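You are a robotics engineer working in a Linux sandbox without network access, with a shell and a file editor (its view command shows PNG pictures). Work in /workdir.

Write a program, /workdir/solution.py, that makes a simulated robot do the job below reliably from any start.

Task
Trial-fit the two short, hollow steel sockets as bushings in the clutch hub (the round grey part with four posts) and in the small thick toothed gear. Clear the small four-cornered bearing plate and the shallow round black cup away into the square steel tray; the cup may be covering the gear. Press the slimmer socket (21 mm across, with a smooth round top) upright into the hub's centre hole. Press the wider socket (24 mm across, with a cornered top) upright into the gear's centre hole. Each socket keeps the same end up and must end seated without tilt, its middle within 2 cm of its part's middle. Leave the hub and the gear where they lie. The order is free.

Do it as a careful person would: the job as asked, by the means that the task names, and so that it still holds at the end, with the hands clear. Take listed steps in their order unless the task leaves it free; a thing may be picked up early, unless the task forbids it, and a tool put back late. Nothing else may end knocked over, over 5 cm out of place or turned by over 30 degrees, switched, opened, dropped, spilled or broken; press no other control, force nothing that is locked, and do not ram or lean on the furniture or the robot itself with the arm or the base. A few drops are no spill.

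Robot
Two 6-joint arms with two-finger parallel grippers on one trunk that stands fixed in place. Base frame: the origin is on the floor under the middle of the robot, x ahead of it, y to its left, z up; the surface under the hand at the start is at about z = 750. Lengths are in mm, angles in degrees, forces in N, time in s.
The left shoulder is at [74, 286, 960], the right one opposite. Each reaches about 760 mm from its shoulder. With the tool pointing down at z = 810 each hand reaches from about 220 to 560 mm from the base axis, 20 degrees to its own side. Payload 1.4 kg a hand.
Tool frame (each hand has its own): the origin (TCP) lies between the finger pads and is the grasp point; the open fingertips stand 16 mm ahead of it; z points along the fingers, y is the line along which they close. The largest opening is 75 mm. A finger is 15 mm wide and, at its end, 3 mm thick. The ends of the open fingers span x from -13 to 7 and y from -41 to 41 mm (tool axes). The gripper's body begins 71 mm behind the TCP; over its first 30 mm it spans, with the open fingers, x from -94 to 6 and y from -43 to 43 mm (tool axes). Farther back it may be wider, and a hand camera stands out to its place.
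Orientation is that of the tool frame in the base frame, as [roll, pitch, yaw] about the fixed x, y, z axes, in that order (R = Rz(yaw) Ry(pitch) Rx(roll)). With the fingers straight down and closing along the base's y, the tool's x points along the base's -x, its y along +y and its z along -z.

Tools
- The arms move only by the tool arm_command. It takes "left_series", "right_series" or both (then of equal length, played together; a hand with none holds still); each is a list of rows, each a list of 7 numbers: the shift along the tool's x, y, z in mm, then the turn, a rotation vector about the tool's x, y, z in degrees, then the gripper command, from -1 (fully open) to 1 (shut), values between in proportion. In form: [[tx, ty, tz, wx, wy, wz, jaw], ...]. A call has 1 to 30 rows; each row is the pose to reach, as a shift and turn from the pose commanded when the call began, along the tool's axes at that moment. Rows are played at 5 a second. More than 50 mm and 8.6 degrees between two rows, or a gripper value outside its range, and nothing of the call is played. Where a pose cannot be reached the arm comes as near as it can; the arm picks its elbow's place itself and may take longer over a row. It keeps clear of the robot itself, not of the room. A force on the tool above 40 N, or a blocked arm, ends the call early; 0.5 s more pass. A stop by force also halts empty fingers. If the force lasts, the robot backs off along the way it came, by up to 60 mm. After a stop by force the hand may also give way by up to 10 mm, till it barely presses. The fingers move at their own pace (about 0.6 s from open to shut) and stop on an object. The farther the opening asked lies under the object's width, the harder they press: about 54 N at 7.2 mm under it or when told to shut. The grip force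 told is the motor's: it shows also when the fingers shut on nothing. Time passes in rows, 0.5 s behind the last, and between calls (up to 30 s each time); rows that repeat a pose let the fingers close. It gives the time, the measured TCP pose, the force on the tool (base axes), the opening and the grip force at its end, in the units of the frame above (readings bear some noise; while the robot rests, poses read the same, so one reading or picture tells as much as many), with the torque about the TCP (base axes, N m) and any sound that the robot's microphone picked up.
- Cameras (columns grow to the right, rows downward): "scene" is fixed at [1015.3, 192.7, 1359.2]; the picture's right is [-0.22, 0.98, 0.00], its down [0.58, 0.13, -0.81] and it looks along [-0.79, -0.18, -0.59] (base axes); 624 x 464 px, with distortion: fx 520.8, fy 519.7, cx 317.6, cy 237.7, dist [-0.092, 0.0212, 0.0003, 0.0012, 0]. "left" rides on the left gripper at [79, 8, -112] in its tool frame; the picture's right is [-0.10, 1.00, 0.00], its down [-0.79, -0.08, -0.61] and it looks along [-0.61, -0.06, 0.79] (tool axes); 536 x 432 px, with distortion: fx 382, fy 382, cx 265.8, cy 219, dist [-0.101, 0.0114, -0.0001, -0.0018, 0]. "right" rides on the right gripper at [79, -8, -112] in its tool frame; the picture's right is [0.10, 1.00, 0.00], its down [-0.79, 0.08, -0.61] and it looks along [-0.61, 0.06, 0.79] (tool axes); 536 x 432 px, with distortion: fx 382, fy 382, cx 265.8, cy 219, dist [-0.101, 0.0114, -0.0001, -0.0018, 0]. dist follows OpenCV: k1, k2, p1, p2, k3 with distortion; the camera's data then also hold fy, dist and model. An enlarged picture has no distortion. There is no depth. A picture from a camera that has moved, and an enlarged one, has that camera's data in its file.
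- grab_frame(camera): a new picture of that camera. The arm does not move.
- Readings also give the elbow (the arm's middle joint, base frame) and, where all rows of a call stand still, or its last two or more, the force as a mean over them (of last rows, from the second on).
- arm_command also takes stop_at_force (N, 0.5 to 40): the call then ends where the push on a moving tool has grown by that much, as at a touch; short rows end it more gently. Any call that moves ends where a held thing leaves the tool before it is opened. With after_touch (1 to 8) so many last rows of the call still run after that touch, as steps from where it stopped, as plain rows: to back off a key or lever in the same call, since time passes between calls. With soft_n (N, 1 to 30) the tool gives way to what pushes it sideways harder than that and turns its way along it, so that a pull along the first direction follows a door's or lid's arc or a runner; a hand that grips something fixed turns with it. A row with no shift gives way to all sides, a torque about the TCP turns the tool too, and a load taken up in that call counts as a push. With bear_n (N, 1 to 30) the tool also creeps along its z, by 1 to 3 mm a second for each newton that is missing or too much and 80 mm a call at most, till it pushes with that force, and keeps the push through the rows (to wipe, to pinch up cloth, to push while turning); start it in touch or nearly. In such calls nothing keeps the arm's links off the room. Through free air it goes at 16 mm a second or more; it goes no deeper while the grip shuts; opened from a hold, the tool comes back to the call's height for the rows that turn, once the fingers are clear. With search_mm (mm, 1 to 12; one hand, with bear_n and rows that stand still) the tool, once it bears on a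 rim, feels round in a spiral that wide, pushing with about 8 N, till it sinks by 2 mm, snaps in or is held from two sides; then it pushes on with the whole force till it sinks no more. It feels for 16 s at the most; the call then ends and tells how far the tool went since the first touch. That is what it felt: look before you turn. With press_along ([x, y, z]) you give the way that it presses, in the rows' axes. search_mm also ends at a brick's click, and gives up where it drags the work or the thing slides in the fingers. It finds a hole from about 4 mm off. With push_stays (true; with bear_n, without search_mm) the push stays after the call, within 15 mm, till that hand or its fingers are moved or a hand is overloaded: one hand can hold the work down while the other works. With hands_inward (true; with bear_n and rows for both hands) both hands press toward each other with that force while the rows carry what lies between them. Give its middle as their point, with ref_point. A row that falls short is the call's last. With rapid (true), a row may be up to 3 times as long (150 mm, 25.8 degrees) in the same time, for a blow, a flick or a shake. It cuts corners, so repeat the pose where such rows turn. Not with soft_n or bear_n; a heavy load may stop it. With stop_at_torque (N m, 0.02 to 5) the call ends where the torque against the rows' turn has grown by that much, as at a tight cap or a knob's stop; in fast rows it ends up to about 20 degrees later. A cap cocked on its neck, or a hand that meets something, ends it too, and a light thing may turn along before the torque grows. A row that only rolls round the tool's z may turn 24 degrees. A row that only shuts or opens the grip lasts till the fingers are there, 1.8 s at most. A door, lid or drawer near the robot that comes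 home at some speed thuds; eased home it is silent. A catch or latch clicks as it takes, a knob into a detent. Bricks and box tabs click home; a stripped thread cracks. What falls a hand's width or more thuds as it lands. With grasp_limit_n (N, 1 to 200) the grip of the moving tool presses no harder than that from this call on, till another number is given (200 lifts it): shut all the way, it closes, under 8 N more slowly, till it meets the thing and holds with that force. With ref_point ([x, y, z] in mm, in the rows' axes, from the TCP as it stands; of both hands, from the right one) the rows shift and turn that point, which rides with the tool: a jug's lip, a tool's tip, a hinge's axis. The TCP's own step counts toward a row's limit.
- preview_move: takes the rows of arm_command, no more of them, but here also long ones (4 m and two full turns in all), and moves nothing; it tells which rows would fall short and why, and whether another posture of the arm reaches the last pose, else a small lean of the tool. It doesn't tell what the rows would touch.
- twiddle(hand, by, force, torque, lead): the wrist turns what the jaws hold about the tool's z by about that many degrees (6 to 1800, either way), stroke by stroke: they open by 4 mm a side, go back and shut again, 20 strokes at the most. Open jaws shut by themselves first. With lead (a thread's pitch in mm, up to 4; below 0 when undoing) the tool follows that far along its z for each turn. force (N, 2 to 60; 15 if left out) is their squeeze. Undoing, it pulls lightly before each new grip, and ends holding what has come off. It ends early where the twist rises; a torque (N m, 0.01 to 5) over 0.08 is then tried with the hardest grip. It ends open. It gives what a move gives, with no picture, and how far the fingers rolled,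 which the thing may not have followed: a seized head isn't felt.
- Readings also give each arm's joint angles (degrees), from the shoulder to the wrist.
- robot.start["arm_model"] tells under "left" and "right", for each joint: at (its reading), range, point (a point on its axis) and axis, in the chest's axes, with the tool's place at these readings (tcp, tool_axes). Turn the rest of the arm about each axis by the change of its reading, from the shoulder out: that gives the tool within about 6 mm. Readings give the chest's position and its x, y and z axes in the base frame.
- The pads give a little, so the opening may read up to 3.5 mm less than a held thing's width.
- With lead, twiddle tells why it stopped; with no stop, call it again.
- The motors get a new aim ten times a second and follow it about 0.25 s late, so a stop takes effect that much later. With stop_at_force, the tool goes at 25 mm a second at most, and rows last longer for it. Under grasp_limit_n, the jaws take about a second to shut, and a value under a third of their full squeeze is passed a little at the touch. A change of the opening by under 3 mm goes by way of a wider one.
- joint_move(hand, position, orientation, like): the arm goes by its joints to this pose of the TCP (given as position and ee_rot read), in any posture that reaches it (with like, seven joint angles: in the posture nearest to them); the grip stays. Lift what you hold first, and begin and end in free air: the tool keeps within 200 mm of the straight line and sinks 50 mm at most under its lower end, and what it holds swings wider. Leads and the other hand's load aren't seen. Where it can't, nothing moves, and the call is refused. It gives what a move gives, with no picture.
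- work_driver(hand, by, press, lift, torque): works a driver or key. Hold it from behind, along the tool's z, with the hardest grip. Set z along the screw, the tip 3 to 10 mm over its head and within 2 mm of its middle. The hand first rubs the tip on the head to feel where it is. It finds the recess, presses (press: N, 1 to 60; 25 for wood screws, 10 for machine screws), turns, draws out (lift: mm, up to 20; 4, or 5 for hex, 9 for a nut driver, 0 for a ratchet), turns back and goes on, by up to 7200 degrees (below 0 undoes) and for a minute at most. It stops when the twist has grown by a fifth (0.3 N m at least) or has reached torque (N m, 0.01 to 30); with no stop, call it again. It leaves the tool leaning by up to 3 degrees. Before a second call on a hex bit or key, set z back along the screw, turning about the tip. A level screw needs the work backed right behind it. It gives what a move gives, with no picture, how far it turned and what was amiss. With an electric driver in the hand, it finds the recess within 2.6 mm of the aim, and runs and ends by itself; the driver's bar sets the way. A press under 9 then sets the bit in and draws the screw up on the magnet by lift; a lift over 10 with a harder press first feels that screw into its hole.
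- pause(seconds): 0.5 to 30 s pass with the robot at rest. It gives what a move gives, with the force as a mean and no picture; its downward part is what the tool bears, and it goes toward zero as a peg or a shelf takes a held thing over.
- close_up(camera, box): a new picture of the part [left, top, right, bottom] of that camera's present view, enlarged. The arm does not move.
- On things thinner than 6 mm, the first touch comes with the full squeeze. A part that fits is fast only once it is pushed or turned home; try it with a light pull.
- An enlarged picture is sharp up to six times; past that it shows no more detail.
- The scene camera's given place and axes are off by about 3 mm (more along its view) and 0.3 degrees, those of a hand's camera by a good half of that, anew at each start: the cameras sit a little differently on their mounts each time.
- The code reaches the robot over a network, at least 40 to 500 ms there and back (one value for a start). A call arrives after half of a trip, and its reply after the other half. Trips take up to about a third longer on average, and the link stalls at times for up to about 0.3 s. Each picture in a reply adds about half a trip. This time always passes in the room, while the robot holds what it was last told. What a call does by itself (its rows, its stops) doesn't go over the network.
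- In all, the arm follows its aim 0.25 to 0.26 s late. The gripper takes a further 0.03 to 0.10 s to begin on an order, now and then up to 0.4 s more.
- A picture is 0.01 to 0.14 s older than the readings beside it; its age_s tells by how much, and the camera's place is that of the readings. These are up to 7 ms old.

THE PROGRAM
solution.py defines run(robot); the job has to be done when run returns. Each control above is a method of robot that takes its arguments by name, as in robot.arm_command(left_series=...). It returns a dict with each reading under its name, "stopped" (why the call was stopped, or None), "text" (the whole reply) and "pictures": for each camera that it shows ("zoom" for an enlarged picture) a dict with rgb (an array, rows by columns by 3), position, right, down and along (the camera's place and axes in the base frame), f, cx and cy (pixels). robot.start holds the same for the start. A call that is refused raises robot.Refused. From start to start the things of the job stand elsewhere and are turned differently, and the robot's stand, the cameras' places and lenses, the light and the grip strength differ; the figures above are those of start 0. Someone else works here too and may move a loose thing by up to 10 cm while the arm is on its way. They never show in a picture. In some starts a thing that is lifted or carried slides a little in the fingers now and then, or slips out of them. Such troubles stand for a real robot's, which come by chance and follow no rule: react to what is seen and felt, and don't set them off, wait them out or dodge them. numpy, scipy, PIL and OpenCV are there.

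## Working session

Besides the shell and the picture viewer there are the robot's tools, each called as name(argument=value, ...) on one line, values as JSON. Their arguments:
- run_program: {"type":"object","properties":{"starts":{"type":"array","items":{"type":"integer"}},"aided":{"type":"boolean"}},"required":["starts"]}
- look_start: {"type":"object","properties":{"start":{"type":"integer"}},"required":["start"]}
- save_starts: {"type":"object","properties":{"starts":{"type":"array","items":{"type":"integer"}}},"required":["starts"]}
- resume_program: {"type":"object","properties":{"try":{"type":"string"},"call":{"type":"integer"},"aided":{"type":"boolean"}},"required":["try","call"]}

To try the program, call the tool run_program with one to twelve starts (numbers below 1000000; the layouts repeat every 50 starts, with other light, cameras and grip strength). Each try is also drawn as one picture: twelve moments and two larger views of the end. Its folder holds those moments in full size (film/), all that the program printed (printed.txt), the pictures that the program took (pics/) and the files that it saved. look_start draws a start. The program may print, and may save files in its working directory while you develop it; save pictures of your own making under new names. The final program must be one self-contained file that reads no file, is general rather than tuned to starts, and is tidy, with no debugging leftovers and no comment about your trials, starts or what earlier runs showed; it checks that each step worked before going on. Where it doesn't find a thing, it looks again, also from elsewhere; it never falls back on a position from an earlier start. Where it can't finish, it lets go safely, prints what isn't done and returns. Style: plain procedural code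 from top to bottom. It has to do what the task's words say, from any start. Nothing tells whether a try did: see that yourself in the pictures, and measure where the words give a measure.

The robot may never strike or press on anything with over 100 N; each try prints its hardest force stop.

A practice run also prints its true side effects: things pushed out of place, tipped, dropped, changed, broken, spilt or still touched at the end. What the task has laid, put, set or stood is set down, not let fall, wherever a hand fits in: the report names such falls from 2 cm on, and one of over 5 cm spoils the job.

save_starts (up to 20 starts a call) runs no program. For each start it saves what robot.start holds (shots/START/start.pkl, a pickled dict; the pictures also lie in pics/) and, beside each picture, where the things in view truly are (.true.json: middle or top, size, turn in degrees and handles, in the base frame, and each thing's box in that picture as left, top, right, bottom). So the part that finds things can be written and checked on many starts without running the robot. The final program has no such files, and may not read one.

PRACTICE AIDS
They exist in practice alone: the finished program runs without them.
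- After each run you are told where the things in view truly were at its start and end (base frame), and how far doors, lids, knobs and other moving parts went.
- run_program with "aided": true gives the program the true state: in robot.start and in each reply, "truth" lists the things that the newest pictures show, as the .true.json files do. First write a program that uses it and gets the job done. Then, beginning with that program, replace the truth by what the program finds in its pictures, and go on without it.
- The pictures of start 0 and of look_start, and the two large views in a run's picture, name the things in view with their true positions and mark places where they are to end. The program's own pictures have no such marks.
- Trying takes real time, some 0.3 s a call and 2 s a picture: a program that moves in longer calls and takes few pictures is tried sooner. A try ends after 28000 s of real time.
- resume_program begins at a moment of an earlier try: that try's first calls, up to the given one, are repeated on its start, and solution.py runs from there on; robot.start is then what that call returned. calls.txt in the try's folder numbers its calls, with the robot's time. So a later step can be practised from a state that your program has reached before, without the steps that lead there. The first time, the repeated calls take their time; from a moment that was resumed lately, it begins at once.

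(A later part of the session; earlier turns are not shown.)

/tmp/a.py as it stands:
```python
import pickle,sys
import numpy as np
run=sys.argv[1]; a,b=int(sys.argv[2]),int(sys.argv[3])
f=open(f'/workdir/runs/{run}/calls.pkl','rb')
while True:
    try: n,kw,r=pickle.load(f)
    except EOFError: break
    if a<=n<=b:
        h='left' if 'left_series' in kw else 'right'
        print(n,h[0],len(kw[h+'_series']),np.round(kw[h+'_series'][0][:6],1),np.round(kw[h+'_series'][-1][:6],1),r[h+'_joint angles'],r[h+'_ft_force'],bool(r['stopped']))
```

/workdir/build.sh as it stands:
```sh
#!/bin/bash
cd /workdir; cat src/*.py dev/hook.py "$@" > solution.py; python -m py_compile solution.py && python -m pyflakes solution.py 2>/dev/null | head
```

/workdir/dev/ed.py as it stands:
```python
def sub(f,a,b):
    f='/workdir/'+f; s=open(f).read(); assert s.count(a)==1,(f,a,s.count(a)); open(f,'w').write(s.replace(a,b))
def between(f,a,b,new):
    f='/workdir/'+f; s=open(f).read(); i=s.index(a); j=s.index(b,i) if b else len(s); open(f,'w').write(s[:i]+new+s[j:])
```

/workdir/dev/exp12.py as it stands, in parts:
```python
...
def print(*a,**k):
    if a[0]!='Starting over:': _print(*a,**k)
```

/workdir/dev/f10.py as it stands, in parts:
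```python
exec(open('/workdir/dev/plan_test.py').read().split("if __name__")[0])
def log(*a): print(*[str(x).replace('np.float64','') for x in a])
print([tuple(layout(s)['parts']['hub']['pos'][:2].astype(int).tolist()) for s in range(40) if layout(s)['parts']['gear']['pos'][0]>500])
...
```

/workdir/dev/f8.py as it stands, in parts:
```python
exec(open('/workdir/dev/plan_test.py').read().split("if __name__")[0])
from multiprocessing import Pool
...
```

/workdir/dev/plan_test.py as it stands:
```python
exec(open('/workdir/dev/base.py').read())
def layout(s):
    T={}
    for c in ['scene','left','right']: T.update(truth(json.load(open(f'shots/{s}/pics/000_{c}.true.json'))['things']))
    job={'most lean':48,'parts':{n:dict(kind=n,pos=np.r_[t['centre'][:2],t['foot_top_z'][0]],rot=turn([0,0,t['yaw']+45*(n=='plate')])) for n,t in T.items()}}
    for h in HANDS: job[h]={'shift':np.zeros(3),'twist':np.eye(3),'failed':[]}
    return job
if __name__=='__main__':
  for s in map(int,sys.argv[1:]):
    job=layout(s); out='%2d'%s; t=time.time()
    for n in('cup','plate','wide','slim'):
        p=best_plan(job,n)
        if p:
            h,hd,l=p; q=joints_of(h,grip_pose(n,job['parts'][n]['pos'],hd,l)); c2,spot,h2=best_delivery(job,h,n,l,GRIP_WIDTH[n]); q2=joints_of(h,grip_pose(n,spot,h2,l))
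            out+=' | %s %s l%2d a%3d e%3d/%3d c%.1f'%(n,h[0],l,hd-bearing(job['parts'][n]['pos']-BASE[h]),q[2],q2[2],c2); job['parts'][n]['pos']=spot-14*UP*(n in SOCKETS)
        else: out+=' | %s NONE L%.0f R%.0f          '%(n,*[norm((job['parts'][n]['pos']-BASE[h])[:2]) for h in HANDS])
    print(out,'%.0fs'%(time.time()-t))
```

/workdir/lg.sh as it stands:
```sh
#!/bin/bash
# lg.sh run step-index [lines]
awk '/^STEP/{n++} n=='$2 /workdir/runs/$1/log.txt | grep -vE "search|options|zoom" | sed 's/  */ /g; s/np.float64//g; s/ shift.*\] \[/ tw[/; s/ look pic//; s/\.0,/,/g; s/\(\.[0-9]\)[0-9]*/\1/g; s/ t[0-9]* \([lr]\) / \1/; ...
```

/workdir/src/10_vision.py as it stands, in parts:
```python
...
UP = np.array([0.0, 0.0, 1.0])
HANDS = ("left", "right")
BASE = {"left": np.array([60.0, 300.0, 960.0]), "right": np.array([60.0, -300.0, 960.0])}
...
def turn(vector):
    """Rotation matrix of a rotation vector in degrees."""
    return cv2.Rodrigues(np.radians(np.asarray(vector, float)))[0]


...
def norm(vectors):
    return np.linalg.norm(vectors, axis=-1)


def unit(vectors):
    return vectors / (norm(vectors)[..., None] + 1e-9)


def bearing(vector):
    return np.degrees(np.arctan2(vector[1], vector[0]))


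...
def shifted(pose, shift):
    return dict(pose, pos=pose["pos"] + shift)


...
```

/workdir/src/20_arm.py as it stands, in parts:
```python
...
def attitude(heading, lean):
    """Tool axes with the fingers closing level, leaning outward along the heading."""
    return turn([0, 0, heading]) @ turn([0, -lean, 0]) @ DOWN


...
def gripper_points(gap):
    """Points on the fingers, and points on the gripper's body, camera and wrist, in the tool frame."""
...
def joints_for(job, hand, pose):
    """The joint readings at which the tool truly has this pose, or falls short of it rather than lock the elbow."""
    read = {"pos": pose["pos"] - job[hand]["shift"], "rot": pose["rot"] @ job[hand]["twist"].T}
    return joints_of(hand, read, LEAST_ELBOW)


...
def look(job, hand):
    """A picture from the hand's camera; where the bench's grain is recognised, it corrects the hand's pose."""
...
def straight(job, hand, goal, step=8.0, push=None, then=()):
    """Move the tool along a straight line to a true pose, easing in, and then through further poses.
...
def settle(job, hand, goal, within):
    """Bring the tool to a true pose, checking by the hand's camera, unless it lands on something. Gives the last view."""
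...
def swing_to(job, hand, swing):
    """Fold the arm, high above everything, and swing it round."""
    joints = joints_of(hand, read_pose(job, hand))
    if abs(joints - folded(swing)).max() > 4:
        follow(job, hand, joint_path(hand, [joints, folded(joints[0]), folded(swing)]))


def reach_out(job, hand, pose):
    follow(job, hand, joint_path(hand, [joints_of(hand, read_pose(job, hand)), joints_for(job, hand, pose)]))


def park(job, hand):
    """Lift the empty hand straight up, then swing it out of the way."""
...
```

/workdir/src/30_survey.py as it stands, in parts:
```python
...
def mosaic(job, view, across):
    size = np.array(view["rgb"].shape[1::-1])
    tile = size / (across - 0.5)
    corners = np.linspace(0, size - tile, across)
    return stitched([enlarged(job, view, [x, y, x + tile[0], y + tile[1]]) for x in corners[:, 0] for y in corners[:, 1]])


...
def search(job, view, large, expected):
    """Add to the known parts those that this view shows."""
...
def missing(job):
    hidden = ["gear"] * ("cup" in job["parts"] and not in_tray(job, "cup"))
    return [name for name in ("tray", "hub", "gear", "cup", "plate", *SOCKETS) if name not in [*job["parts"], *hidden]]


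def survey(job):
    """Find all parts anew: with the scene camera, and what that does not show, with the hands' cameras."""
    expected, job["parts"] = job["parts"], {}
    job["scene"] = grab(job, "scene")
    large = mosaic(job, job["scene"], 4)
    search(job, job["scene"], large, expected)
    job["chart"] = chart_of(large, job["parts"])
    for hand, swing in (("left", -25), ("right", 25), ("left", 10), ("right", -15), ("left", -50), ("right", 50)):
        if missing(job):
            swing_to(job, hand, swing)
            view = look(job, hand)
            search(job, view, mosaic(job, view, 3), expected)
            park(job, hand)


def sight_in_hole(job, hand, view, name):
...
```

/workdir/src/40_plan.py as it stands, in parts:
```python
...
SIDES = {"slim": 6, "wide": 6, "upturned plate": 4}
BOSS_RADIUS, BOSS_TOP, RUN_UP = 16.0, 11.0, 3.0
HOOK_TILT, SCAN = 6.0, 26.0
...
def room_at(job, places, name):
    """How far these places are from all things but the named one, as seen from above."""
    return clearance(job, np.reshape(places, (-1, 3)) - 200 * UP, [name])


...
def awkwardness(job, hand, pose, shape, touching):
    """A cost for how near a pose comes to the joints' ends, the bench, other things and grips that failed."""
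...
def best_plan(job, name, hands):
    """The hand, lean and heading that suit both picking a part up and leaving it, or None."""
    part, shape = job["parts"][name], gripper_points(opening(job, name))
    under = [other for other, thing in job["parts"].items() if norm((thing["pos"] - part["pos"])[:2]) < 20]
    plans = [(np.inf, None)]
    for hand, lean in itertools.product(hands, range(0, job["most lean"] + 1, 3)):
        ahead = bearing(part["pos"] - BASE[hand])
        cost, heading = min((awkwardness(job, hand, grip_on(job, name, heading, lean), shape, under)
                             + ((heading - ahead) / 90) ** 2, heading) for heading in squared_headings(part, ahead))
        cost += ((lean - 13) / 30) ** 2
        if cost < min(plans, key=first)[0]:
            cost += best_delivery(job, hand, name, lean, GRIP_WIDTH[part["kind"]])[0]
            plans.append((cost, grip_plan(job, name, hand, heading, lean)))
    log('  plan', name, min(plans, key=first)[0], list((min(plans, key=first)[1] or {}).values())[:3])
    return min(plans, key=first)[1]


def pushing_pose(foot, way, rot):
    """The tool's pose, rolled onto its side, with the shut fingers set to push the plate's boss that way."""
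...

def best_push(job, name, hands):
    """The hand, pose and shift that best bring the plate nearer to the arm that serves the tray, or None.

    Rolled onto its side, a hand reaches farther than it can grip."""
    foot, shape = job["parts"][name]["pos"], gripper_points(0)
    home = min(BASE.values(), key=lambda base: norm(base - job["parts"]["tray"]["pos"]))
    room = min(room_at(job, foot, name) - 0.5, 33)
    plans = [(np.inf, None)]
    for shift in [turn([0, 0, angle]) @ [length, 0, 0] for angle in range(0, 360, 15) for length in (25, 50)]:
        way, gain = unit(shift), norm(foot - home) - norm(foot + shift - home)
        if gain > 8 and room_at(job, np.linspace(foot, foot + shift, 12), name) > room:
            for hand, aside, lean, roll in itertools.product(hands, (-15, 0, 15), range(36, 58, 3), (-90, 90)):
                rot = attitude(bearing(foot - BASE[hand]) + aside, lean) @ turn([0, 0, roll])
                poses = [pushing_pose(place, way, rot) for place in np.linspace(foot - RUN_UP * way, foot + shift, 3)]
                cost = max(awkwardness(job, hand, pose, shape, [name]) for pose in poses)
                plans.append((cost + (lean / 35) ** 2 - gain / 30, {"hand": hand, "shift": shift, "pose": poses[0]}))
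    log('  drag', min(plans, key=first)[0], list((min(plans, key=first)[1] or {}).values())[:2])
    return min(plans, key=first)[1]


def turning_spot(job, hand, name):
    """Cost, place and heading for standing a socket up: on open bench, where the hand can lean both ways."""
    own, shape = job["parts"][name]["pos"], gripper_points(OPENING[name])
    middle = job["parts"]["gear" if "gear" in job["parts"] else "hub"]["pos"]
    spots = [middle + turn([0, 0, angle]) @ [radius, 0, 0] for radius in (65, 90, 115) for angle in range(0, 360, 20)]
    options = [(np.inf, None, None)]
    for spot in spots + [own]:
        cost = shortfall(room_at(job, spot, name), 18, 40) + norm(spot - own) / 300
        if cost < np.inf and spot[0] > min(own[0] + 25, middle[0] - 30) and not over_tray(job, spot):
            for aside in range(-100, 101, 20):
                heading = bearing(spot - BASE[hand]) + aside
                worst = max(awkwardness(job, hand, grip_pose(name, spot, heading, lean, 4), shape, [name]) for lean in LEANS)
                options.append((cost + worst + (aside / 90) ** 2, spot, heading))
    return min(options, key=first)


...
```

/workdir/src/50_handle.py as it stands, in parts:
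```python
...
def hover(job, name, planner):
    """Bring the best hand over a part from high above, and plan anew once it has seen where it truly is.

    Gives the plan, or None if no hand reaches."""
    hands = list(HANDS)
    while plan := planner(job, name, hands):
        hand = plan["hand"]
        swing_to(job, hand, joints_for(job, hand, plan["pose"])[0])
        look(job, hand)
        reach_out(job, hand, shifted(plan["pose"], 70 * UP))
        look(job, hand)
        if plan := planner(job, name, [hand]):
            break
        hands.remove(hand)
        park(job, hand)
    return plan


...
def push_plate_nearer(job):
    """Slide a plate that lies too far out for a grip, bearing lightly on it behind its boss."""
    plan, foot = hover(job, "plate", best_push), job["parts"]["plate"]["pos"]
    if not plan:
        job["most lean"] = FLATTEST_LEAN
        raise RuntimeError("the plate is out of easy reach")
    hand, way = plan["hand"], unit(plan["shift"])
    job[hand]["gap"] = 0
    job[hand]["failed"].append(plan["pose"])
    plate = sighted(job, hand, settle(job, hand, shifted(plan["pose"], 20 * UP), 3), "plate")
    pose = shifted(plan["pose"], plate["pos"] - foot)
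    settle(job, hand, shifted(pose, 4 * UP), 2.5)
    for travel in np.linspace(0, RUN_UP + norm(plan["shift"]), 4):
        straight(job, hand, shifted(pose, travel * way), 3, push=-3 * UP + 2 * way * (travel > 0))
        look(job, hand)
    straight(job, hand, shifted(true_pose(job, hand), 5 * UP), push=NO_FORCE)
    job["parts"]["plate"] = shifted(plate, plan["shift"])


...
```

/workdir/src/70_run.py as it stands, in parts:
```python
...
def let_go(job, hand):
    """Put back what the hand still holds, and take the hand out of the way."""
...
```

View /workdir/v/a.png

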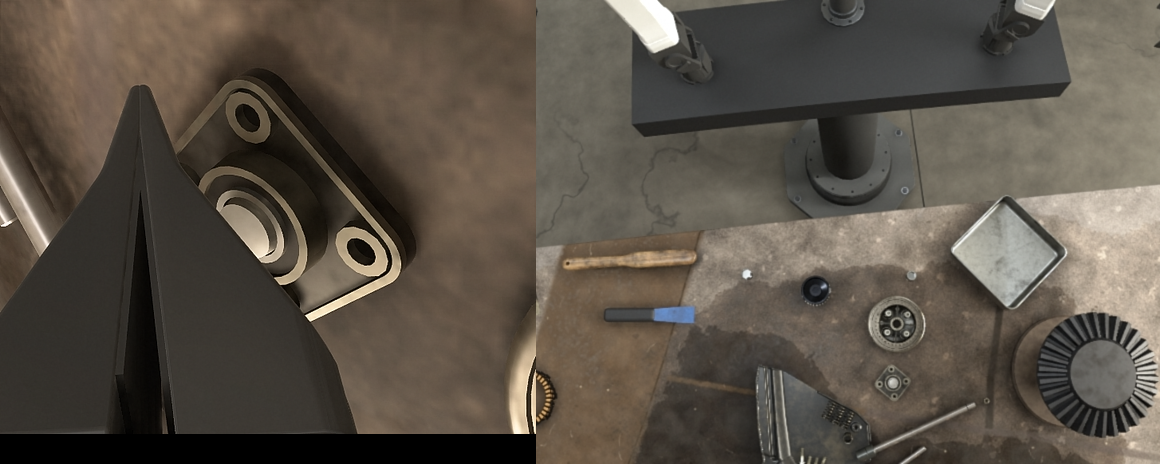

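```bash
cd /workdir && for r in 021_start8 034_start3 035_start3; do echo == $r; grep -A42 -m1 "  drag" runs/$r/log.txt | grep -vE "search|options|zoom" | sed 's/  */ /g; s/np.float64//g; s/ shift.*//; s/ look pic//; s/\.0,/,/g; s/\(\.[0-9]\)[0-9]*/\1/g; s/ t[0-9]* \([lr]\) / \1/; s/,//g; s/EXTRA.*//' | cut -c1-90; done
```

```text
== 021_start8
 drag 1.6 left 39 -90 [-12.2 68.9 0. ]
 #80 l21 [322.9 203.1 1005.2] F [0.3 0.3 -0.2] gap 74.9 0.1 
 59 l 363 tool [ 320. 213.7 1003.9] [-20.9 2.1 2.9]
 #82 l21 [683.2 14.5 851.9] F [-13.7 5.5 0.2] gap 74.9 0.1 
 TRUE hub [622 98 766.0] 3.0 0 [750 782.0]
 TRUE hub [623 100 766.0] 3.0 0 [750 782.0]
 60 l 111 tool [675.3 24.7 829.1] [ 70.4 -6.6 -37.8]
 #84 l6 [690.3 17.8 820.7] F [-8.2 2.7 1.6] gap 0.0 43.6 
 61 l 40 tool [680.3 23.6 797.8] [ 66.9 0.3 -39.2]
 #86 l2 [688.6 23.3 805.7] F [-15.7 4.6 1.9] gap 0.0 44.0 
 62 l 36 tool [679. 28.7 783.5] [ 66.6 0.3 -38. ]
 #88 l3 [689.9 22.4 811.2] F [14 -4.4 -3.9] gap 0.0 43.8 
 63 l 35 tool [680.1 29. 785.8] [ 66.1 0. -38.5]
 #90 l2 [688.4 20.7 813.8] F [-4.1 1.8 0.3] gap 0.0 43.7 
 64 l 35 tool [680.5 29. 789.3] [ 66.4 0.1 -38.9]
 sighted plate [692.9 22.7 750. ] [-0.2 0.1 0. ] 0.8 yaw 43.5
 #93 l3 [688.9 19.9 805.3] F [-5.3 2 1.8] gap 0.0 43.3 
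 66 l 31 tool [681.5 28.2 782.4] [ 66.3 0. -39.4]
 #95 l2 [687.2 20.9 803.6] F [-9.8 4.2 1.7] gap 0.0 43.3 
 67 l 31 tool [680.4 29.4 780.6] [ 66.6 -0.1 -39. ]
 #97 l6 [685.2 21.2 794.2] F [0.6 0.4 6.5] gap 0.0 43.3 
 68 l 34 tool [678. 29.3 774.7] [ 66.3 -0.5 -37.8]
 #99 l7 [684.9 40.8 794.5] F [11 -6.3 2.6] gap 0.0 43.7 
 TRUE plate [701 31 756.0] -89.0 0 [750 762.0]
 69 l 37 tool [678.7 41.7 774.2] [ 67.2 0.3 -38.7]
 #101 l8 [683.2 67.1 794.4] F [9.3 -5.6 3.1] gap 0.0 43.7 
 TRUE plate [701 56 756.0] -89.0 0 [750 762.0]
 70 l 34 tool [677.7 67.4 774.8] [ 69.3 -0.5 -38.6]
 #103 l6 [679.6 83.8 794.5] F [7.3 -3.3 3.0] gap 0.0 43.7 
 TRUE plate [701 67 756.0] -87.0 0 [750 762.0]
 TRUE hub [622 100 766.0] 3.0 0 [750 782.0]
 71 l 38 tool [675.5 83.2 774.7] [ 71. -0.4 -38.8]
 #105 l7 [672.4 106.7 786.5] F [6.7 -3.6 2.8] gap 0.0 44.1 
 TRUE plate [703 75 756.0] -81.0 0 [750 762.0]
 TRUE hub [621 102 766.0] 5.0 0 [750 782.0]
 72 l 42 tool [668.3 106.3 766.9] [ 72.4 -1. -37.4]
 #107 l7 [671.5 102.9 790.7] F [-8.7 1.6 0.0] gap 0.0 43.3 
 TRUE hub [620 102 766.0] 5.0 0 [750 782.0]
 #108 l10 [673.2 103.2 857.3] F [-4.8 0.8 -2.0] gap 0.0 43.9 
 #109 l30 [285.3 467.2 1011.3] F [5.3 4.1 2.7] gap 74.9 0.1 
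 #110 l8 [133.3 571.3 1007.1] F [1.6 3.8 2.7] gap 74.9 0.0 
== 034_start3
 drag 0.5 left 45 -90 [-65.8 23.9 0. ]
 #341 l20 [324.6 222.6 1011.0] F [-3.6 1.4 -2.1] gap 75.0 0.0 
 249 l 461 tool [ 326.5 216.1 1012.3] [-13.9 -6.4 -0.2]
 #343 l21 [677.3 52.3 839.4] F [1.5 -1.3 0.1] gap 75.0 0.0 
 250 l 69 tool [679.1 44.9 848.2] [ 65.8 1. -46.2]
 #345 l12 [681.2 54.3 782.9] F [-8.2 2.5 2.4] gap 0.0 34.8 
 #346 l5 [680.5 52.7 783.7] F [5.1 -1.5 -1.2] gap 0.0 34.3 
 #347 l5 [678.1 53.2 780.1] F [4.1 -0.2 -1.5] gap 0.0 34.3 
 251 l 84 tool [681.6 49. 788.2] [ 68.1 0. -45. ]
 #349 l5 [675.8 51.1 780.2] F [8.3 -2.6 -3.6] gap 0.0 34.4 
 #350 l5 [676.3 49.5 780.8] F [3.6 -0.9 -2.3] gap 0.0 34.7 
 252 l 82 tool [679.5 45.4 788.2] [ 67.6 0.1 -44.6]
 sighted plate [694.5 39.8 750. ] [-0. 0.1 0. ] [0. 0.] 0.7 yaw 40.6
 #353 l6 [677.9 49 774.6] F [-8.8 2.8 1.8] gap 0.0 34.3 
 #354 l5 [678.1 49.5 772.7] F [-6.6 2.6 1.8] gap 0.0 34.4 
 254 l 74 tool [681.1 43.8 781.3] [ 67.4 -0. -45.5]
 #356 l5 [678.1 50.7 769.5] F [-7.5 1.5 1.7] gap 0.0 34.3 
 255 l 76 tool [680.8 44.4 778.1] [ 67.7 0. -45.2]
 #358 l8 [675.7 52.4 764.9] F [-2 1.8 7.4] gap 0.0 33.8 
 256 l 73 tool [679.4 45.1 775.3] [ 67.5 -0. -44.8]
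 #360 l11 [655.9 58.1 757.4] F [6.6 -1.7 2.1] gap 0.0 34.6 
 TRUE plate [688 47 756.0] 177.0 0 [750 762.0]
 257 l 89 tool [660.1 51.7 767.7] [ 67.5 0.3 -43.8]
 #362 l10 [637.9 64.6 754.1] F [7.2 -2.9 1.5] gap 0.0 34.4 
 TRUE plate [686 48 756.0] 178.0 0 [750 762.0]
 258 l 96 tool [642. 58.3 763.7] [ 67.1 -0.2 -43.3]
 #364 l10 [620.1 71 754.0] F [6.1 -2.2 1.1] gap 0.0 35.1 
 259 l 87 tool [624. 64.5 763.7] [ 67.2 -0.1 -43.2]
 #366 l10 [604.6 76.8 753.8] F [4.8 -1.8 1.7] gap 0.0 34.3 
 260 l 95 tool [608.1 70.5 763.6] [ 67.4 0.2 -43. ]
 #368 l9 [605 75.4 755.5] F [0 0.7 -1.5] gap 0.0 34.4 
 #369 l14 [603.2 76.4 821.6] F [0.2 0.4 -3.6] gap 0.0 34.2 
 #370 l30 [284.6 463.4 1014.4] F [1.6 2.5 1.0] gap 74.7 0.1 
 #371 l8 [133.4 573 1004.7] F [-0.4 -3.6 -3.2] gap 74.7 0.1 
== 035_start3
 drag 0.5 left 45 -90 [-65.8 23.9 0. ]
 #203 l20 [330.2 217.6 1004.6] F [5.1 -0.7 2.7] gap 75.0 0.1 
 146 l 484 tool [ 332. 211.1 1005.8] [-14.3 -4.9 -1. ]
 #205 l20 [677.9 57 852.7] F [-14.5 3.1 2.0] gap 75.0 0.0 
 147 l 62 tool [679.9 49.9 862.8] [ 66. 0.1 -47.2]
 #207 l14 [681.2 53.6 780.9] F [-8.8 2.3 2.8] gap 0.0 34.9 
 #208 l5 [679.3 53.7 779.3] F [4.2 -1.3 -2.1] gap 0.0 35.1 
 148 l 81 tool [682.7 49.5 787.3] [ 68. -0.2 -45. ]
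 #210 l5 [675 49.4 777.8] F [8.6 -2.7 -2.6] gap 0.0 34.4 
 #211 l5 [678.1 50.6 783.4] F [-1.7 0 -1.7] gap 0.0 34.9 
 149 l 82 tool [680.6 44.3 791.4] [ 67.5 -0.2 -45. ]
 sighted plate [694.5 39.8 750. ] [0. 0.1 0. ] [0. 0.] 0.7 yaw 40.9 0
 #214 l6 [678.6 51.2 776.6] F [-4.5 2.3 1.3] gap 0.0 34.2 
 #215 l5 [679.4 50.8 769.2] F [-12.7 3.8 1.3] gap 0.0 34.2 
 #216 l5 [677.5 51.7 767.7] F [6.4 -2.3 -2.1] gap 0.0 34.8 
 151 l 77 tool [679.8 45.1 775.7] [ 67.7 0.1 -45.1]
 #218 l5 [676.5 52.6 768.8] F [0.8 0 -2.9] gap 0.0 34.5 
 #219 l5 [677.7 52.4 770.1] F [13.4 -4.2 -4.5] gap 0.0 34.9 
 152 l 76 tool [679.9 45.4 777.3] [ 67.7 0. -45.2]
 #221 l8 [674.8 54.5 765.6] F [-0.5 -0.1 6.0] gap 0.0 34.1 
 153 l 79 tool [678.4 46.8 775.5] [ 67.5 -0.4 -44. ]
 #223 l11 [654.3 60.4 758.4] F [9.2 -2.6 0.0] gap 0.0 34.7 
 TRUE plate [687 47 756.0] 177.0 0 [750 762.0]
 154 l 87 tool [658.4 54. 767.7] [ 67.5 0.2 -43. ]
 #225 l9 [635.3 66.8 754.5] F [6.8 -1.7 0.9] gap 0.0 35.2 
 TRUE plate [686 48 756.0] 177.0 0 [750 762.0]
 155 l 104 tool [639.2 60.9 763.9] [ 67.5 0.1 -42.5]
 #227 l9 [618.2 73.2 754.1] F [4.3 -1.4 1.1] gap 0.0 34.2 
 156 l 103 tool [621.7 67.3 763.8] [ 67.6 0.1 -42.5]
 #229 l9 [601.4 78.7 754.4] F [6.4 -2.8 0.5] gap 0.0 34.7 
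 157 l 117 tool [604.7 72.9 763.9] [ 67.3 -0.1 -42.3]
 #231 l9 [600.4 79.5 758.6] F [-0.7 0.2 -2.9] gap 0.0 35.4 
 #232 l13 [600.4 79.1 829.6] F [-1 0.2 -3.9] gap 0.0 34.3 
 #233 l30 [282.1 467.4 1014.8] F [1.5 0.4 2.0] gap 74.7 0.0 
 #234 l8 [135 570.6 1005.2] F [0.7 -2.2 -0.6] gap 74.7 0.0 
```

```bash
cd /workdir && ./lg.sh 037_start89 1 60 | tail -32; python /tmp/a.py 037_start89 44 62
```

```text
STEP plate
 plan plate inf []
 drag 1.7 ['left' array([-35.4 35.4 0. ])]
 #29 l22 [314.3 183.5 1007.0] F [-1 1.2 -1.2] gap 74.9 
 26 l 440 tool [ 308.4 175.9 1005.8] [-33.3 -7.1 -2. ] tw[ 2.7 -4.4 7.5]
 #31 l23 [715.8 15 845.7] F [-8.9 4 0.8] gap 74.9 
 27 l 143 tool [706.3 8.8 862.8] [-127.3 3. 56. ] tw[-2.8 -2.5 8.7]
 drag 2.1 ['left' array([-25.  43.3 0. ])]
 #33 l30 [718 12.9 841.8] F [-6.8 0.7 2.7] gap 0.0 EXTRA {'left hand out of reach approached as far as the arm can': 'ro
TROUBLE row 1 steps farther than a row can; nothing moved
 #34 l30 [343.8 273.6 1015.9] F [3.1 -0.1 -0.3] gap 74.9 
 TRUE stool [716 353 833.0] -90.0 0 [750 917.0]
TROUBLE in let_go row 1 steps farther than a row can; nothing moved
 #35 l18 [134.7 567.3 1004.4] F [-1.5 -3.4 -2.6] gap 74.9 
57 r 21 [ 2.2  2.  -3.8 -0.6 -1.5  0.3] [322.  279.3 -17.2  -5.2  -1.4 -98. ] [23.7, 7.9, 0.0, 88.6, 79.8, 89.8, 0.5] [-4.8, -2.9, -4.0] False
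59 r 24 [-23.4   1.3  11.8   0.7  -1.4   4.1] [-427.1   16.5  211.7  -34.1  -44.    95.5] [23.8, 75.1, 0.0, 40.1, 13.0, 100.3, 97.7] [-4.5, -2.0, 0.9] False
61 r 14 [-2.6 -7.8  5.7  0.2  0.3  0.2] [ -1.3 -26.8  27.3  -2.1   1.8   1. ] [23.3, 80.3, 0.0, 39.5, 5.8, 99.4, 98.1] [-4.1, -1.9, 2.6] False
62 r 10 [ 4.  -1.8 -1.6  0.2  0.6 -0.7] [ 7.   0.7 -4.  -0.1  1.2 -0.9] [23.4, 80.3, 0.0, 40.0, 5.1, 98.1, 97.6] [-1.3, 0.1, 0.6] False
```

```bash
cd /workdir && python /tmp/a.py 037_start89 29 36; grep "#33 " runs/037_start89/log.txt | cut -c1-900;  ./lg.sh 037_start39 1 14; python /tmp/a.py 037_start39 29 36
```

```text
29 l 22 [-0.7  1.6  2.6 -0.5 -0.   0. ] [ 3.297e+02 -2.763e+02 -9.300e+00  3.800e+00  1.000e-01  1.005e+02] [24.8, 9.3, 0.0, 88.1, 80.2, 90.1, -1.0] [-1.0, 1.2, -1.2] False
31 l 23 [-23.9   1.5   6.6   0.5  -2.6   4. ] [-429.4   21.7  184.   -35.8  -44.6   86.3] [25.8, 72.5, 0.0, 42.2, 12.2, 84.8, -90.5] [-8.9, 4.0, 0.8] False
33 l 30 [-0.1  7.7 -4.8 -0.6  0.5  3.9] [ -9.9 -40.1  33.    4.3   4.4 114.3] [25.9, 71.1, 0.0, 50.0, 4.7, 85.8, -112.0] [-6.8, 0.7, 2.7] False
34 l 30 [  4.2   9.1 -16.8   1.1  -0.2  -4.8] [ -20.3 -127.8 -473.3   41.4   47.9 -122.3] [8.1, 8.6, 0.0, 86.6, 80.1, 94.3, -1.8] [3.1, -0.1, -0.3] False
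35 l 18 [  4.  -15.6  10.2   4.6   2.8  -1.7] [256.1 255.9  11.   -1.1   5.4 -84.6] [-74.7, 9.1, 0.0, 88.9, 79.9, 89.7, 0.4] [-1.5, -3.4, -2.6] False
    #33 t69 l 30 [718.0, 12.9, 841.8] F [-6.8, 0.7, 2.7] gap 0.0 36.3  EXTRA {'left hand out of reach, approached as far as the arm can': 'row 8 (row 8: joint 6 at its end (1 is at the shoulder); short by 3.0 mm and 3.0 degrees)'}
STEP plate
 plan plate inf []
 drag 2.0 ['left' array([-50. 0. 0.])]
 #28 l21 [321.3 198.3 1006.2] F [0.1 1.4 -1.3] gap 75.0 
 26 l 402 tool [ 323.2 193.1 1005.4] [-29.8 -6.9 -2.8] tw[ 2.7 -4.3 7.4]
 #30 l25 [723.1 24.8 849.4] F [2.9 -0.3 0.6] gap 75.0 
 27 l 281 tool [712.2 24.3 860.4] [ 75.2 3.9 -56.1] tw[3.4 3.6 8. ]
 drag 2.4 ['left' array([ 0. 50. 0.])]
 #32 l30 [723.9 23.9 845.2] F [-6 2.4 1.1] gap 0.0 EXTRA {'left hand out of reach approached as far as the arm can': 'ro
TROUBLE row 1 steps farther than a row can; nothing moved
 #33 l30 [339.7 295 1008.5] F [-1.8 -2 -1.8] gap 75.0 
 TRUE stool [716 353 833.0] -90.0 0 [750 917.0]
 #34 l16 [133.2 568.6 1011.4] F [-1.8 -6.2 -3.7] gap 75.0 
30 l 25 [-21.5  -0.5   7.8  -0.5  -2.3  -4.7] [-430.2   -0.8  185.7   40.7  -41.  -101.5] [20.4, 72.1, 0.0, 43.4, 12.3, 95.4, 104.7] [2.9, -0.3, 0.6] False
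32 l 30 [ 4.   4.5  0.7 -1.3  0.4 -3.6] [  15.5   51.4   29.2  -25.     0.4 -112.5] [20.5, 73.0, 0.0, 42.6, 14.3, 94.4, 117.4] [-6.0, 2.4, 1.1] False
33 l 30 [  4.5  -6.8 -18.   -1.   -0.3   5. ] [-210.8   74.  -448.2  -47.5   22.7   94.5] [1.0, 9.2, 0.0, 87.8, 80.4, 89.9, -0.5] [-1.8, -2.0, -1.8] False
34 l 16 [-1.1 22.2 -1.3 -0.7 -0.9 -5.3] [213.5 269.7 -12.8  -4.7  -0.8 -76.8] [-74.7, 8.2, 0.0, 88.1, 80.2, 90.3, 0.7] [-1.8, -6.2, -3.7] False
```

```bash
cd /workdir && cat > /tmp/e.py <<'E'
exec(open('/workdir/dev/ed.py').read())
sub('src/50_handle.py','''        if plan := planner(job, name, [hand]):
            break
''','''        if plan := planner(job, name, [hand]):
            reach_out(job, hand, shifted(plan["pose"], 70 * UP))
            look(job, hand)
            break
''')
between('src/40_plan.py','def best_push(','def turning_spot(','''def best_push(job, name, hands):
    """The hand, pose and shift that best bring the plate nearer to the arm that serves the tray, or None.

    Rolled onto its side, a hand reaches farther than it can grip. If not behind the boss, it gets onto its top."""
    foot, shape = job["parts"][name]["pos"], gripper_points(0)
    home = min(BASE.values(), key=lambda base: norm(base - job["parts"]["tray"]["pos"]))
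    room = min(room_at(job, foot, name) - 0.5, 33)
    plans = [(np.inf, None)]
    for shift in [turn([0, 0, angle]) @ [length, 0, 0] for angle in range(0, 360, 15) for length in (25, 50)]:
        way, gain = unit(shift), norm(foot - home) - norm(foot + shift - home)
        if gain < 8 or room_at(job, np.linspace(foot, foot + shift, 12), name) < room:
            continue
        for hand, aside, lean, roll in itertools.product(hands, (-15, 0, 15), range(36, 58, 3), (-90, 90)):
            rot = attitude(bearing(foot - BASE[hand]) + aside, lean) @ turn([0, 0, roll])
            behind = pushing_pose(foot, way, rot)
            on_top = shifted(pushing_pose(foot, unit(rot[:, 2] * [1, 1, 0]), rot), BOSS_HEIGHT * UP)
            for doubt, pose in ((0, behind), (0.8, on_top)):
                poses = [shifted(pose, travel) for travel in np.linspace(-RUN_UP * way, shift, 3)]
                cost = max(awkwardness(job, hand, pose, shape, [name]) for pose in poses) + (lean / 35) ** 2
                plans.append((cost + doubt - gain / 30, {"hand": hand, "shift": shift, "pose": poses[0], "doubt": doubt}))
    log('  drag', min(plans, key=first)[0], {k: v for k, v in (min(plans, key=first)[1] or {}).items() if k != 'pose'})
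    return min(plans, key=first)[1]


''')
sub('src/40_plan.py','BOSS_RADIUS, BOSS_TOP, RUN_UP = 16.0, 11.0, 3.0','BOSS_RADIUS, BOSS_HEIGHT, BOSS_TOP, RUN_UP = 16.0, 6.5, 11.0, 3.0')
sub('src/50_handle.py','''    settle(job, hand, shifted(pose, 4 * UP), 2.5)
    for travel in np.linspace(0, RUN_UP + norm(plan["shift"]), 4):
        straight(job, hand, shifted(pose, travel * way), 3, push=-3 * UP + 2 * way * (travel > 0))
''','''    settle(job, hand, shifted(pose, 8 * UP), 3)
    for travel in np.linspace(0, RUN_UP + norm(plan["shift"]), 4):
        straight(job, hand, shifted(pose, travel * way), 3, push=-4 * UP + 2 * way * (travel > 0))
''')
sub('src/50_handle.py','''bearing lightly on it behind its boss."""''','''bearing lightly on it."""''')
E
cat dev/ed.py; python /tmp/e.py; cat > dev/f10.py <<'E'
exec(open('/workdir/dev/plan_test.py').read().split("if __name__")[0])
def log(*a): print(*[str(x).replace('np.float64','') for x in a])
for s,dx in ((8,0),(8,-8),(8,-16),(8,-22),(25,0),(25,-15),(39,0),(39,-15)):
    job=layout(s); t=time.time()
    for h in HANDS: job[h]['shift']=np.array([dx,0,0.])
    p=best_push(job,'plate',HANDS)
    if p: print(s,dx,joints_for(job,p['hand'],p['pose']).round(),np.degrees(np.arccos(-p['pose']['rot'][2,2])).round(),round(time.time()-t)); job['parts']['plate']['pos']+=p['shift']
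    else: job['most lean']=54
    best_plan(job,'plate',HANDS)
E
python dev/f10.py
```

```text
def sub(f,a,b):
    f='/workdir/'+f; s=open(f).read(); assert s.count(a)==1,(f,a,s.count(a)); open(f,'w').write(s.replace(a,b))
def between(f,a,b,new):
    f='/workdir/'+f; s=open(f).read(); i=s.index(a); j=s.index(b,i) if b else len(s); open(f,'w').write(s[:i]+new+s[j:])
  drag 2.346705344220566 {'hand': 'left', 'shift': array([-12.94,  48.3 ,   0.  ]), 'doubt': 0.8}
8 0 [-20.  76.  33.  26.  -3.  87.] 45.0 2
  plan plate 2.2667376764675384 ['left', (-20.4), 48]
  drag 2.8194561075078193 {'hand': 'left', 'shift': array([-12.94,  48.3 ,   0.  ]), 'doubt': 0.8}
8 -8 [-23.  79.  24.  36.  10. 101.] 42.0 2
  plan plate 2.823070864259436 ['left', (-20.4), 48]
  drag 3.116283832673928 {'hand': 'left', 'shift': array([-12.94,  48.3 ,   0.  ]), 'doubt': 0.8}
8 -16 [-23.  79.  25.  31.  10. 100.] 45.0 2
  plan plate inf []
  drag 3.621284744742198 {'hand': 'left', 'shift': array([-12.94,  48.3 ,   0.  ]), 'doubt': 0.8}
8 -22 [-23.  79.  28.  26.  10. 100.] 48.0 1
  plan plate inf []
  drag 1.244819234162262 {'hand': 'left', 'shift': array([-43.3,  25. ,   0. ]), 'doubt': 0.8}
25 0 [-20.  74.  38.  20.  -3.  87.] 48.0 4
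  plan plate 1.8548937744994145 ['left', (-35.2), 45]
  drag 1.7765536288074497 {'hand': 'left', 'shift': array([-43.3,  25. ,   0. ]), 'doubt': 0.8}
25 -15 [-19.  78.  33.  18.  -3.  87.] 51.0 3
  plan plate 2.2212661898492145 ['left', (-35.2), 48]
  drag 1.2280194958838708 {'hand': 'left', 'shift': array([-43.3,  25. ,   0. ]), 'doubt': 0.8}
39 0 [-20.  74.  38.  20.  -3.  87.] 48.0 5
  plan plate 1.757250010286843 ['left', (-23.2), 45]
  drag 1.744914355422976 {'hand': 'left', 'shift': array([-48.3 ,  12.94,   0.  ]), 'doubt': 0.8}
39 -15 [-27.  78.  33.  18.   3. -88.] 51.0 4
  plan plate 2.1236035037189067 ['left', (-24.4), 48]
```

```bash
cd /workdir && sed -i 's/(0.8, on_top)/(1.4, on_top)/' src/40_plan.py && python dev/f10.py | grep -v "plan plate" && cat > /tmp/e.py <<'E'
exec(open('/workdir/dev/ed.py').read())
sub('src/30_survey.py','''        if missing(job):
            swing_to(job, hand, swing)
            view = look(job, hand)
            search(job, view, mosaic(job, view, 3), expected)
            park(job, hand)
''','''        if missing(job):
            with contextlib.suppress(RuntimeError, job["robot"].Refused):
                swing_to(job, hand, swing)
                view = look(job, hand)
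                search(job, view, mosaic(job, view, 3), expected)
            let_go(job, hand)
''')
E
python /tmp/e.py; head -30 src/10_vision.py; cat dev/exp14.py dev/exp13.py
```

```text
  drag 2.9467053442205664 {'hand': 'left', 'shift': array([-12.94,  48.3 ,   0.  ]), 'doubt': 1.4}
8 0 [-20.  76.  33.  26.  -3.  87.] 45.0 3
  drag 3.41945610750782 {'hand': 'left', 'shift': array([-12.94,  48.3 ,   0.  ]), 'doubt': 1.4}
8 -8 [-23.  79.  24.  36.  10. 101.] 42.0 2
  drag 3.716283832673928 {'hand': 'left', 'shift': array([-12.94,  48.3 ,   0.  ]), 'doubt': 1.4}
8 -16 [-23.  79.  25.  31.  10. 100.] 45.0 2
  drag 4.2212847447421975 {'hand': 'left', 'shift': array([-12.94,  48.3 ,   0.  ]), 'doubt': 1.4}
8 -22 [-23.  79.  28.  26.  10. 100.] 48.0 2
  drag 1.844819234162262 {'hand': 'left', 'shift': array([-43.3,  25. ,   0. ]), 'doubt': 1.4}
25 0 [-20.  74.  38.  20.  -3.  87.] 48.0 5
  drag 2.376553628807449 {'hand': 'left', 'shift': array([-43.3,  25. ,   0. ]), 'doubt': 1.4}
25 -15 [-19.  78.  33.  18.  -3.  87.] 51.0 4
  drag 1.828019495883871 {'hand': 'left', 'shift': array([-43.3,  25. ,   0. ]), 'doubt': 1.4}
39 0 [-20.  74.  38.  20.  -3.  87.] 48.0 5
  drag 2.344914355422976 {'hand': 'left', 'shift': array([-48.3 ,  12.94,   0.  ]), 'doubt': 1.4}
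39 -15 [-27.  78.  33.  18.   3. -88.] 51.0 4
import itertools

import cv2
import numpy as np
from scipy.optimize import least_squares
from scipy.spatial.transform import Rotation

TABLE = 750.0
UP = np.array([0.0, 0.0, 1.0])
HANDS = ("left", "right")
BASE = {"left": np.array([60.0, 300.0, 960.0]), "right": np.array([60.0, -300.0, 960.0])}


# ---------------------------------------------------------------- geometry

def turn(vector):
    """Rotation matrix of a rotation vector in degrees."""
    return cv2.Rodrigues(np.radians(np.asarray(vector, float)))[0]


def turn_vector(rot):
    return Rotation.from_matrix(rot).as_rotvec(degrees=True)


def norm(vectors):
    return np.linalg.norm(vectors, axis=-1)


def unit(vectors):
    return vectors / (norm(vectors)[..., None] + 1e-9)
ORDER=('plate',); MOST_TRIES=4
# practice only: drop each socket once or twice during the carry
MOST_TRIES=6
ORDER=('cup','plate'); DROP={'cup':2,'plate':2,'slim':0,'wide':0}; ST={}
_carry=carry; _play=play
def carry(job,hand,goal):
    name=job[hand]['held']['kind']
    if sys._getframe(1).f_code.co_name in('press_in','clear_away') and DROP[name]:
        rng=np.random.default_rng(int(abs(goal['pos'].sum())*1000)); DROP[name]-=1
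        if name in SOCKETS:
            straight(job,hand,shifted(true_pose(job,hand),30*UP))
            straight(job,hand,nudged(true_pose(job,hand),np.r_[15,0,0,turn([0,0,rng.uniform(0,360)])@[42,0,0]])); ST['n']=0
        else: ST['n']=int(rng.uniform(14,12+norm((goal['pos']-true_pose(job,hand)['pos'])[:2])/9))
    try: return _carry(job,hand,goal)
    finally: ST.pop('n',None)
def play(job,hand,rows,touching=False):
    if 'n' in ST:
        if ST['n']<len(rows):
            k=ST.pop('n'); rows=list(rows)+[rows[-1]]*9
            series=[[float(v) for v in r]+[1.0 if i<k else -0.3] for i,r in enumerate(rows[:k+4])]
            job['reading']=job['robot'].arm_command(**{hand+'_series':series})
            try: straight(job,hand,shifted(true_pose(job,hand),UP))
            except RuntimeError: pass
            job[hand]['gap']=50; job[hand].pop('held')
            raise RuntimeError('test drop')
        ST['n']-=len(rows)
    return _play(job,hand,rows,touching)
_survey=survey
def survey(job):
    _survey(job); P=job['parts']
    s=' | '.join('%s true %s t%d seen %s'%(n[0],np.array(TR[n]['centre'],int),TR[n]['tilt'],(P[n]['pos'].astype(int),tilt_of(P[n])) if n in P else None) for n in SOCKETS if n in TR).replace('array','')
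    for n in CLEARED:
        if n in TR and not (in_tray(job,n) and TR[n]['centre'][2]<763): log('SURVEY',n,np.array(TR[n]['centre'],int),TR[n]['tilt'],'seen',(middle_of(P[n]).round(),round(np.degrees(np.arccos(min(1,P[n]['rot'][2,2]))))) if n in P else None)
_is_done=is_done
def is_done(job,name):
    if name in SOCKETS: return DROP[name]==0 and TR[name]['tilt']<5
    return _is_done(job,name)
_print=print
def print(*a,**k):
    if a[0]!='Starting over:': _print(*a,**k)
```

```bash
cd /workdir && sed -i 's/(1.4, on_top)/(1.6, on_top)/' src/40_plan.py && sed -i '1s/.*/import contextlib\nimport itertools/' src/10_vision.py && ./build.sh dev/exp14.py
```

```text
(no output)
```

run_program(starts=[58,108,158,89,125,139], aided=true)

```text
start 58: the program ran to its end; ended at 267 s after 135 calls; force stops 0; side effects: none; picture: runs/038_start58/film.png
truly, at the start (base frame, mm): clutch lifter plate middle [700.0, 19.0, 756.0], turned -90.0 degrees; steel soaking tray middle [475.0, 272.0, 770.0], turned 38.0 degrees; socket middle [501.0, 78.0, 764.0], turned 119.0 degrees; clutch hub middle [590.0, 39.0, 766.0], turned 2.0 degrees; oil spinner cup middle [510.0, -110.0, 772.0], turned -90.0 degrees; socket middle [464.0, -242.0, 764.0], turned -10.0 degrees; primary drive gear middle [510.0, -110.0, 757.0], turned -90.0 degrees; wire brush middle [415.0, -470.0, 770.0], turned 88.0 degrees; blue plastic scraper middle [524.0, -444.0, 761.0], turned 85.0 degrees
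truly, at the end (base frame, mm): clutch lifter plate middle [496.0, 243.0, 760.0], turned -62.0 degrees; steel soaking tray middle [475.0, 272.0, 770.0], turned 38.0 degrees; socket middle [501.0, 78.0, 764.0], turned 119.0 degrees; clutch hub middle [590.0, 39.0, 766.0], turned 2.0 degrees; oil spinner cup middle [510.0, -110.0, 772.0], turned -90.0 degrees; socket middle [464.0, -242.0, 764.0], turned -10.0 degrees; primary drive gear middle [510.0, -110.0, 757.0], turned -90.0 degrees; wire brush middle [415.0, -470.0, 770.0], turned 88.0 degrees; oily grey rag middle [440.0, -750.0, 758.0], its own corners [[501.0, -673.0, 751.0], [535.0, -762.0, 751.0], [411.0, -856.0, 751.0], [351.0, -739.0, 749.0]], 72% lying open
All done.
real 453 s, cpu 111, calls 135, pics 93

start 108: the program ran to its end; ended at 551 s after 257 calls; force stops 2, the hardest at 40 N; side effects: none; picture: runs/038_start108/film.png
truly, at the start (base frame, mm): clutch lifter plate middle [700.0, 19.0, 756.0], turned -90.0 degrees; steel soaking tray middle [475.0, 272.0, 770.0], turned 38.0 degrees; socket middle [501.0, 78.0, 764.0], turned 119.0 degrees; clutch hub middle [590.0, 39.0, 766.0], turned 2.0 degrees; oil spinner cup middle [510.0, -110.0, 772.0], turned -90.0 degrees; socket middle [464.0, -242.0, 764.0], turned -10.0 degrees; primary drive gear middle [510.0, -110.0, 757.0], turned -90.0 degrees; wire brush middle [415.0, -470.0, 770.0], turned 88.0 degrees
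truly, at the end (base frame, mm): clutch lifter plate middle [641.0, 111.0, 756.0], turned -94.0 degrees; steel soaking tray middle [475.0, 272.0, 770.0], turned 38.0 degrees; socket middle [501.0, 78.0, 764.0], turned 119.0 degrees; clutch hub middle [565.0, 58.0, 766.0], turned 14.0 degrees; oil spinner cup middle [510.0, -110.0, 772.0], turned -90.0 degrees; socket middle [464.0, -242.0, 764.0], turned -10.0 degrees; primary drive gear middle [510.0, -110.0, 757.0], turned -90.0 degrees; wire brush middle [415.0, -470.0, 770.0], turned 88.0 degrees; oily grey rag middle [440.0, -750.0, 758.0], its own corners [[501.0, -673.0, 751.0], [535.0, -762.0, 751.0], [411.0, -856.0, 751.0], [351.0, -739.0, 749.0]], 72% lying open
Starting over: the left arm was stopped: stopped in row 7 (left hand): the force on the tool passed its limit at 40 N (the readings are from after the stop); the commanded pose is now the measured one
While letting go: the left arm was stopped: stopped in row 6 (left hand): the force on the tool passed its limit at 40 N (the readings are from after the stop); the commanded pose is now the measured one
Not done: plate
real 750 s, cpu 182, calls 257, pics 157

start 158: the program ran to its end; ended at 297 s after 150 calls; force stops 0; side effects: none; picture: runs/038_start158/film.png
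truly, at the start (base frame, mm): clutch lifter plate middle [700.0, 19.0, 756.0], turned -90.0 degrees; steel soaking tray middle [475.0, 272.0, 770.0], turned 38.0 degrees; socket middle [501.0, 78.0, 764.0], turned 119.0 degrees; clutch hub middle [590.0, 39.0, 766.0], turned 2.0 degrees; oil spinner cup middle [510.0, -110.0, 772.0], turned -90.0 degrees; socket middle [464.0, -242.0, 764.0], turned -10.0 degrees; primary drive gear middle [510.0, -110.0, 757.0], turned -90.0 degrees
truly, at the end (base frame, mm): clutch lifter plate middle [496.0, 243.0, 760.0], turned -65.0 degrees; steel soaking tray middle [475.0, 272.0, 770.0], turned 38.0 degrees; socket middle [501.0, 78.0, 764.0], turned 119.0 degrees; clutch hub middle [590.0, 39.0, 766.0], turned 2.0 degrees; oil spinner cup middle [510.0, -110.0, 772.0], turned -90.0 degrees; socket middle [464.0, -242.0, 764.0], turned -10.0 degrees; primary drive gear middle [510.0, -110.0, 757.0], turned -90.0 degrees; wire brush middle [415.0, -470.0, 770.0], turned 88.0 degrees; oily grey rag middle [440.0, -750.0, 758.0], its own corners [[501.0, -673.0, 751.0], [535.0, -762.0, 751.0], [411.0, -856.0, 751.0], [351.0, -739.0, 749.0]], 72% lying open
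All done.
real 492 s, cpu 108, calls 150, pics 99

start 89: the program ran to its end; ended at 615 s after 258 calls; force stops 0; side effects: none; picture: runs/038_start89/film.png
truly, at the start (base frame, mm): clutch lifter plate middle [700.0, 19.0, 756.0], turned -90.0 degrees; steel soaking tray middle [461.0, 253.0, 770.0], turned -52.0 degrees; socket middle [409.0, -86.0, 764.0], turned 144.0 degrees; clutch hub middle [481.0, 23.0, 766.0], turned 26.0 degrees; oil spinner cup middle [510.0, -110.0, 772.0], turned -90.0 degrees; socket middle [525.0, -282.0, 764.0], turned -98.0 degrees; primary drive gear middle [510.0, -110.0, 757.0], turned -90.0 degrees; wire brush middle [415.0, -470.0, 770.0], turned 88.0 degrees; blue plastic scraper middle [524.0, -444.0, 761.0], turned 85.0 degrees
truly, at the end (base frame, mm): clutch lifter plate middle [484.0, 227.0, 760.0], turned -67.0 degrees; steel soaking tray middle [461.0, 253.0, 770.0], turned -52.0 degrees; socket middle [409.0, -86.0, 764.0], turned 144.0 degrees; clutch hub middle [481.0, 23.0, 766.0], turned 26.0 degrees; oil spinner cup middle [510.0, -110.0, 772.0], turned -90.0 degrees; socket middle [525.0, -282.0, 764.0], turned -98.0 degrees; primary drive gear middle [510.0, -110.0, 757.0], turned -90.0 degrees; wire brush middle [415.0, -470.0, 770.0], turned 88.0 degrees; oily grey rag middle [440.0, -750.0, 758.0], its own corners [[501.0, -673.0, 751.0], [535.0, -762.0, 751.0], [411.0, -856.0, 751.0], [351.0, -739.0, 749.0]], 72% lying open
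All done.
real 704 s, cpu 141, calls 258, pics 143

start 125: the program ran to its end; ended at 250 s after 144 calls; force stops 0; side effects: none; picture: runs/038_start125/film.png
truly, at the start (base frame, mm): clutch lifter plate middle [700.0, 19.0, 756.0], turned -90.0 degrees; steel soaking tray middle [449.0, 287.0, 770.0], turned 29.0 degrees; socket middle [394.0, 140.0, 764.0], turned 155.0 degrees; clutch hub middle [505.0, 55.0, 766.0], turned 176.0 degrees; oil spinner cup middle [510.0, -110.0, 772.0], turned -90.0 degrees; socket middle [533.0, -293.0, 764.0], turned -35.0 degrees; primary drive gear middle [510.0, -110.0, 757.0], turned -90.0 degrees; wire brush middle [415.0, -470.0, 770.0], turned 88.0 degrees
truly, at the end (base frame, mm): clutch lifter plate middle [465.0, 256.0, 760.0], turned -51.0 degrees; steel soaking tray middle [449.0, 287.0, 770.0], turned 29.0 degrees; socket middle [394.0, 140.0, 764.0], turned 155.0 degrees; clutch hub middle [505.0, 55.0, 766.0], turned 176.0 degrees; oil spinner cup middle [510.0, -110.0, 772.0], turned -90.0 degrees; socket middle [533.0, -293.0, 764.0], turned -35.0 degrees; primary drive gear middle [510.0, -110.0, 757.0], turned -90.0 degrees; wire brush middle [415.0, -470.0, 770.0], turned 88.0 degrees; oily grey rag middle [440.0, -750.0, 758.0], its own corners [[501.0, -673.0, 751.0], [535.0, -762.0, 751.0], [411.0, -856.0, 751.0], [351.0, -739.0, 749.0]], 72% lying open
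All done.
real 439 s, cpu 115, calls 144, pics 98

start 139: the program ran to its end; ended at 477 s after 226 calls; force stops 0; side effects: none; picture: runs/038_start139/film.png
truly, at the start (base frame, mm): clutch lifter plate middle [700.0, 19.0, 756.0], turned -90.0 degrees; steel soaking tray middle [461.0, 253.0, 770.0], turned -52.0 degrees; socket middle [409.0, -86.0, 764.0], turned 144.0 degrees; clutch hub middle [481.0, 23.0, 766.0], turned 26.0 degrees; oil spinner cup middle [510.0, -110.0, 772.0], turned -90.0 degrees; socket middle [525.0, -282.0, 764.0], turned -98.0 degrees; primary drive gear middle [510.0, -110.0, 757.0], turned -90.0 degrees; wire brush middle [415.0, -470.0, 770.0], turned 88.0 degrees; blue plastic scraper middle [524.0, -444.0, 761.0], turned 85.0 degrees
truly, at the end (base frame, mm): clutch lifter plate middle [482.0, 225.0, 760.0], turned -72.0 degrees; steel soaking tray middle [461.0, 253.0, 770.0], turned -52.0 degrees; socket middle [409.0, -86.0, 764.0], turned 144.0 degrees; clutch hub middle [481.0, 23.0, 766.0], turned 26.0 degrees; oil spinner cup middle [510.0, -110.0, 772.0], turned -90.0 degrees; socket middle [525.0, -282.0, 764.0], turned -98.0 degrees; primary drive gear middle [510.0, -110.0, 757.0], turned -90.0 degrees; wire brush middle [415.0, -470.0, 770.0], turned 88.0 degrees; oily grey rag middle [440.0, -750.0, 758.0], its own corners [[501.0, -673.0, 751.0], [535.0, -762.0, 751.0], [411.0, -856.0, 751.0], [351.0, -739.0, 749.0]], 72% lying open
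All done.
real 689 s, cpu 168, calls 226, pics 138
```

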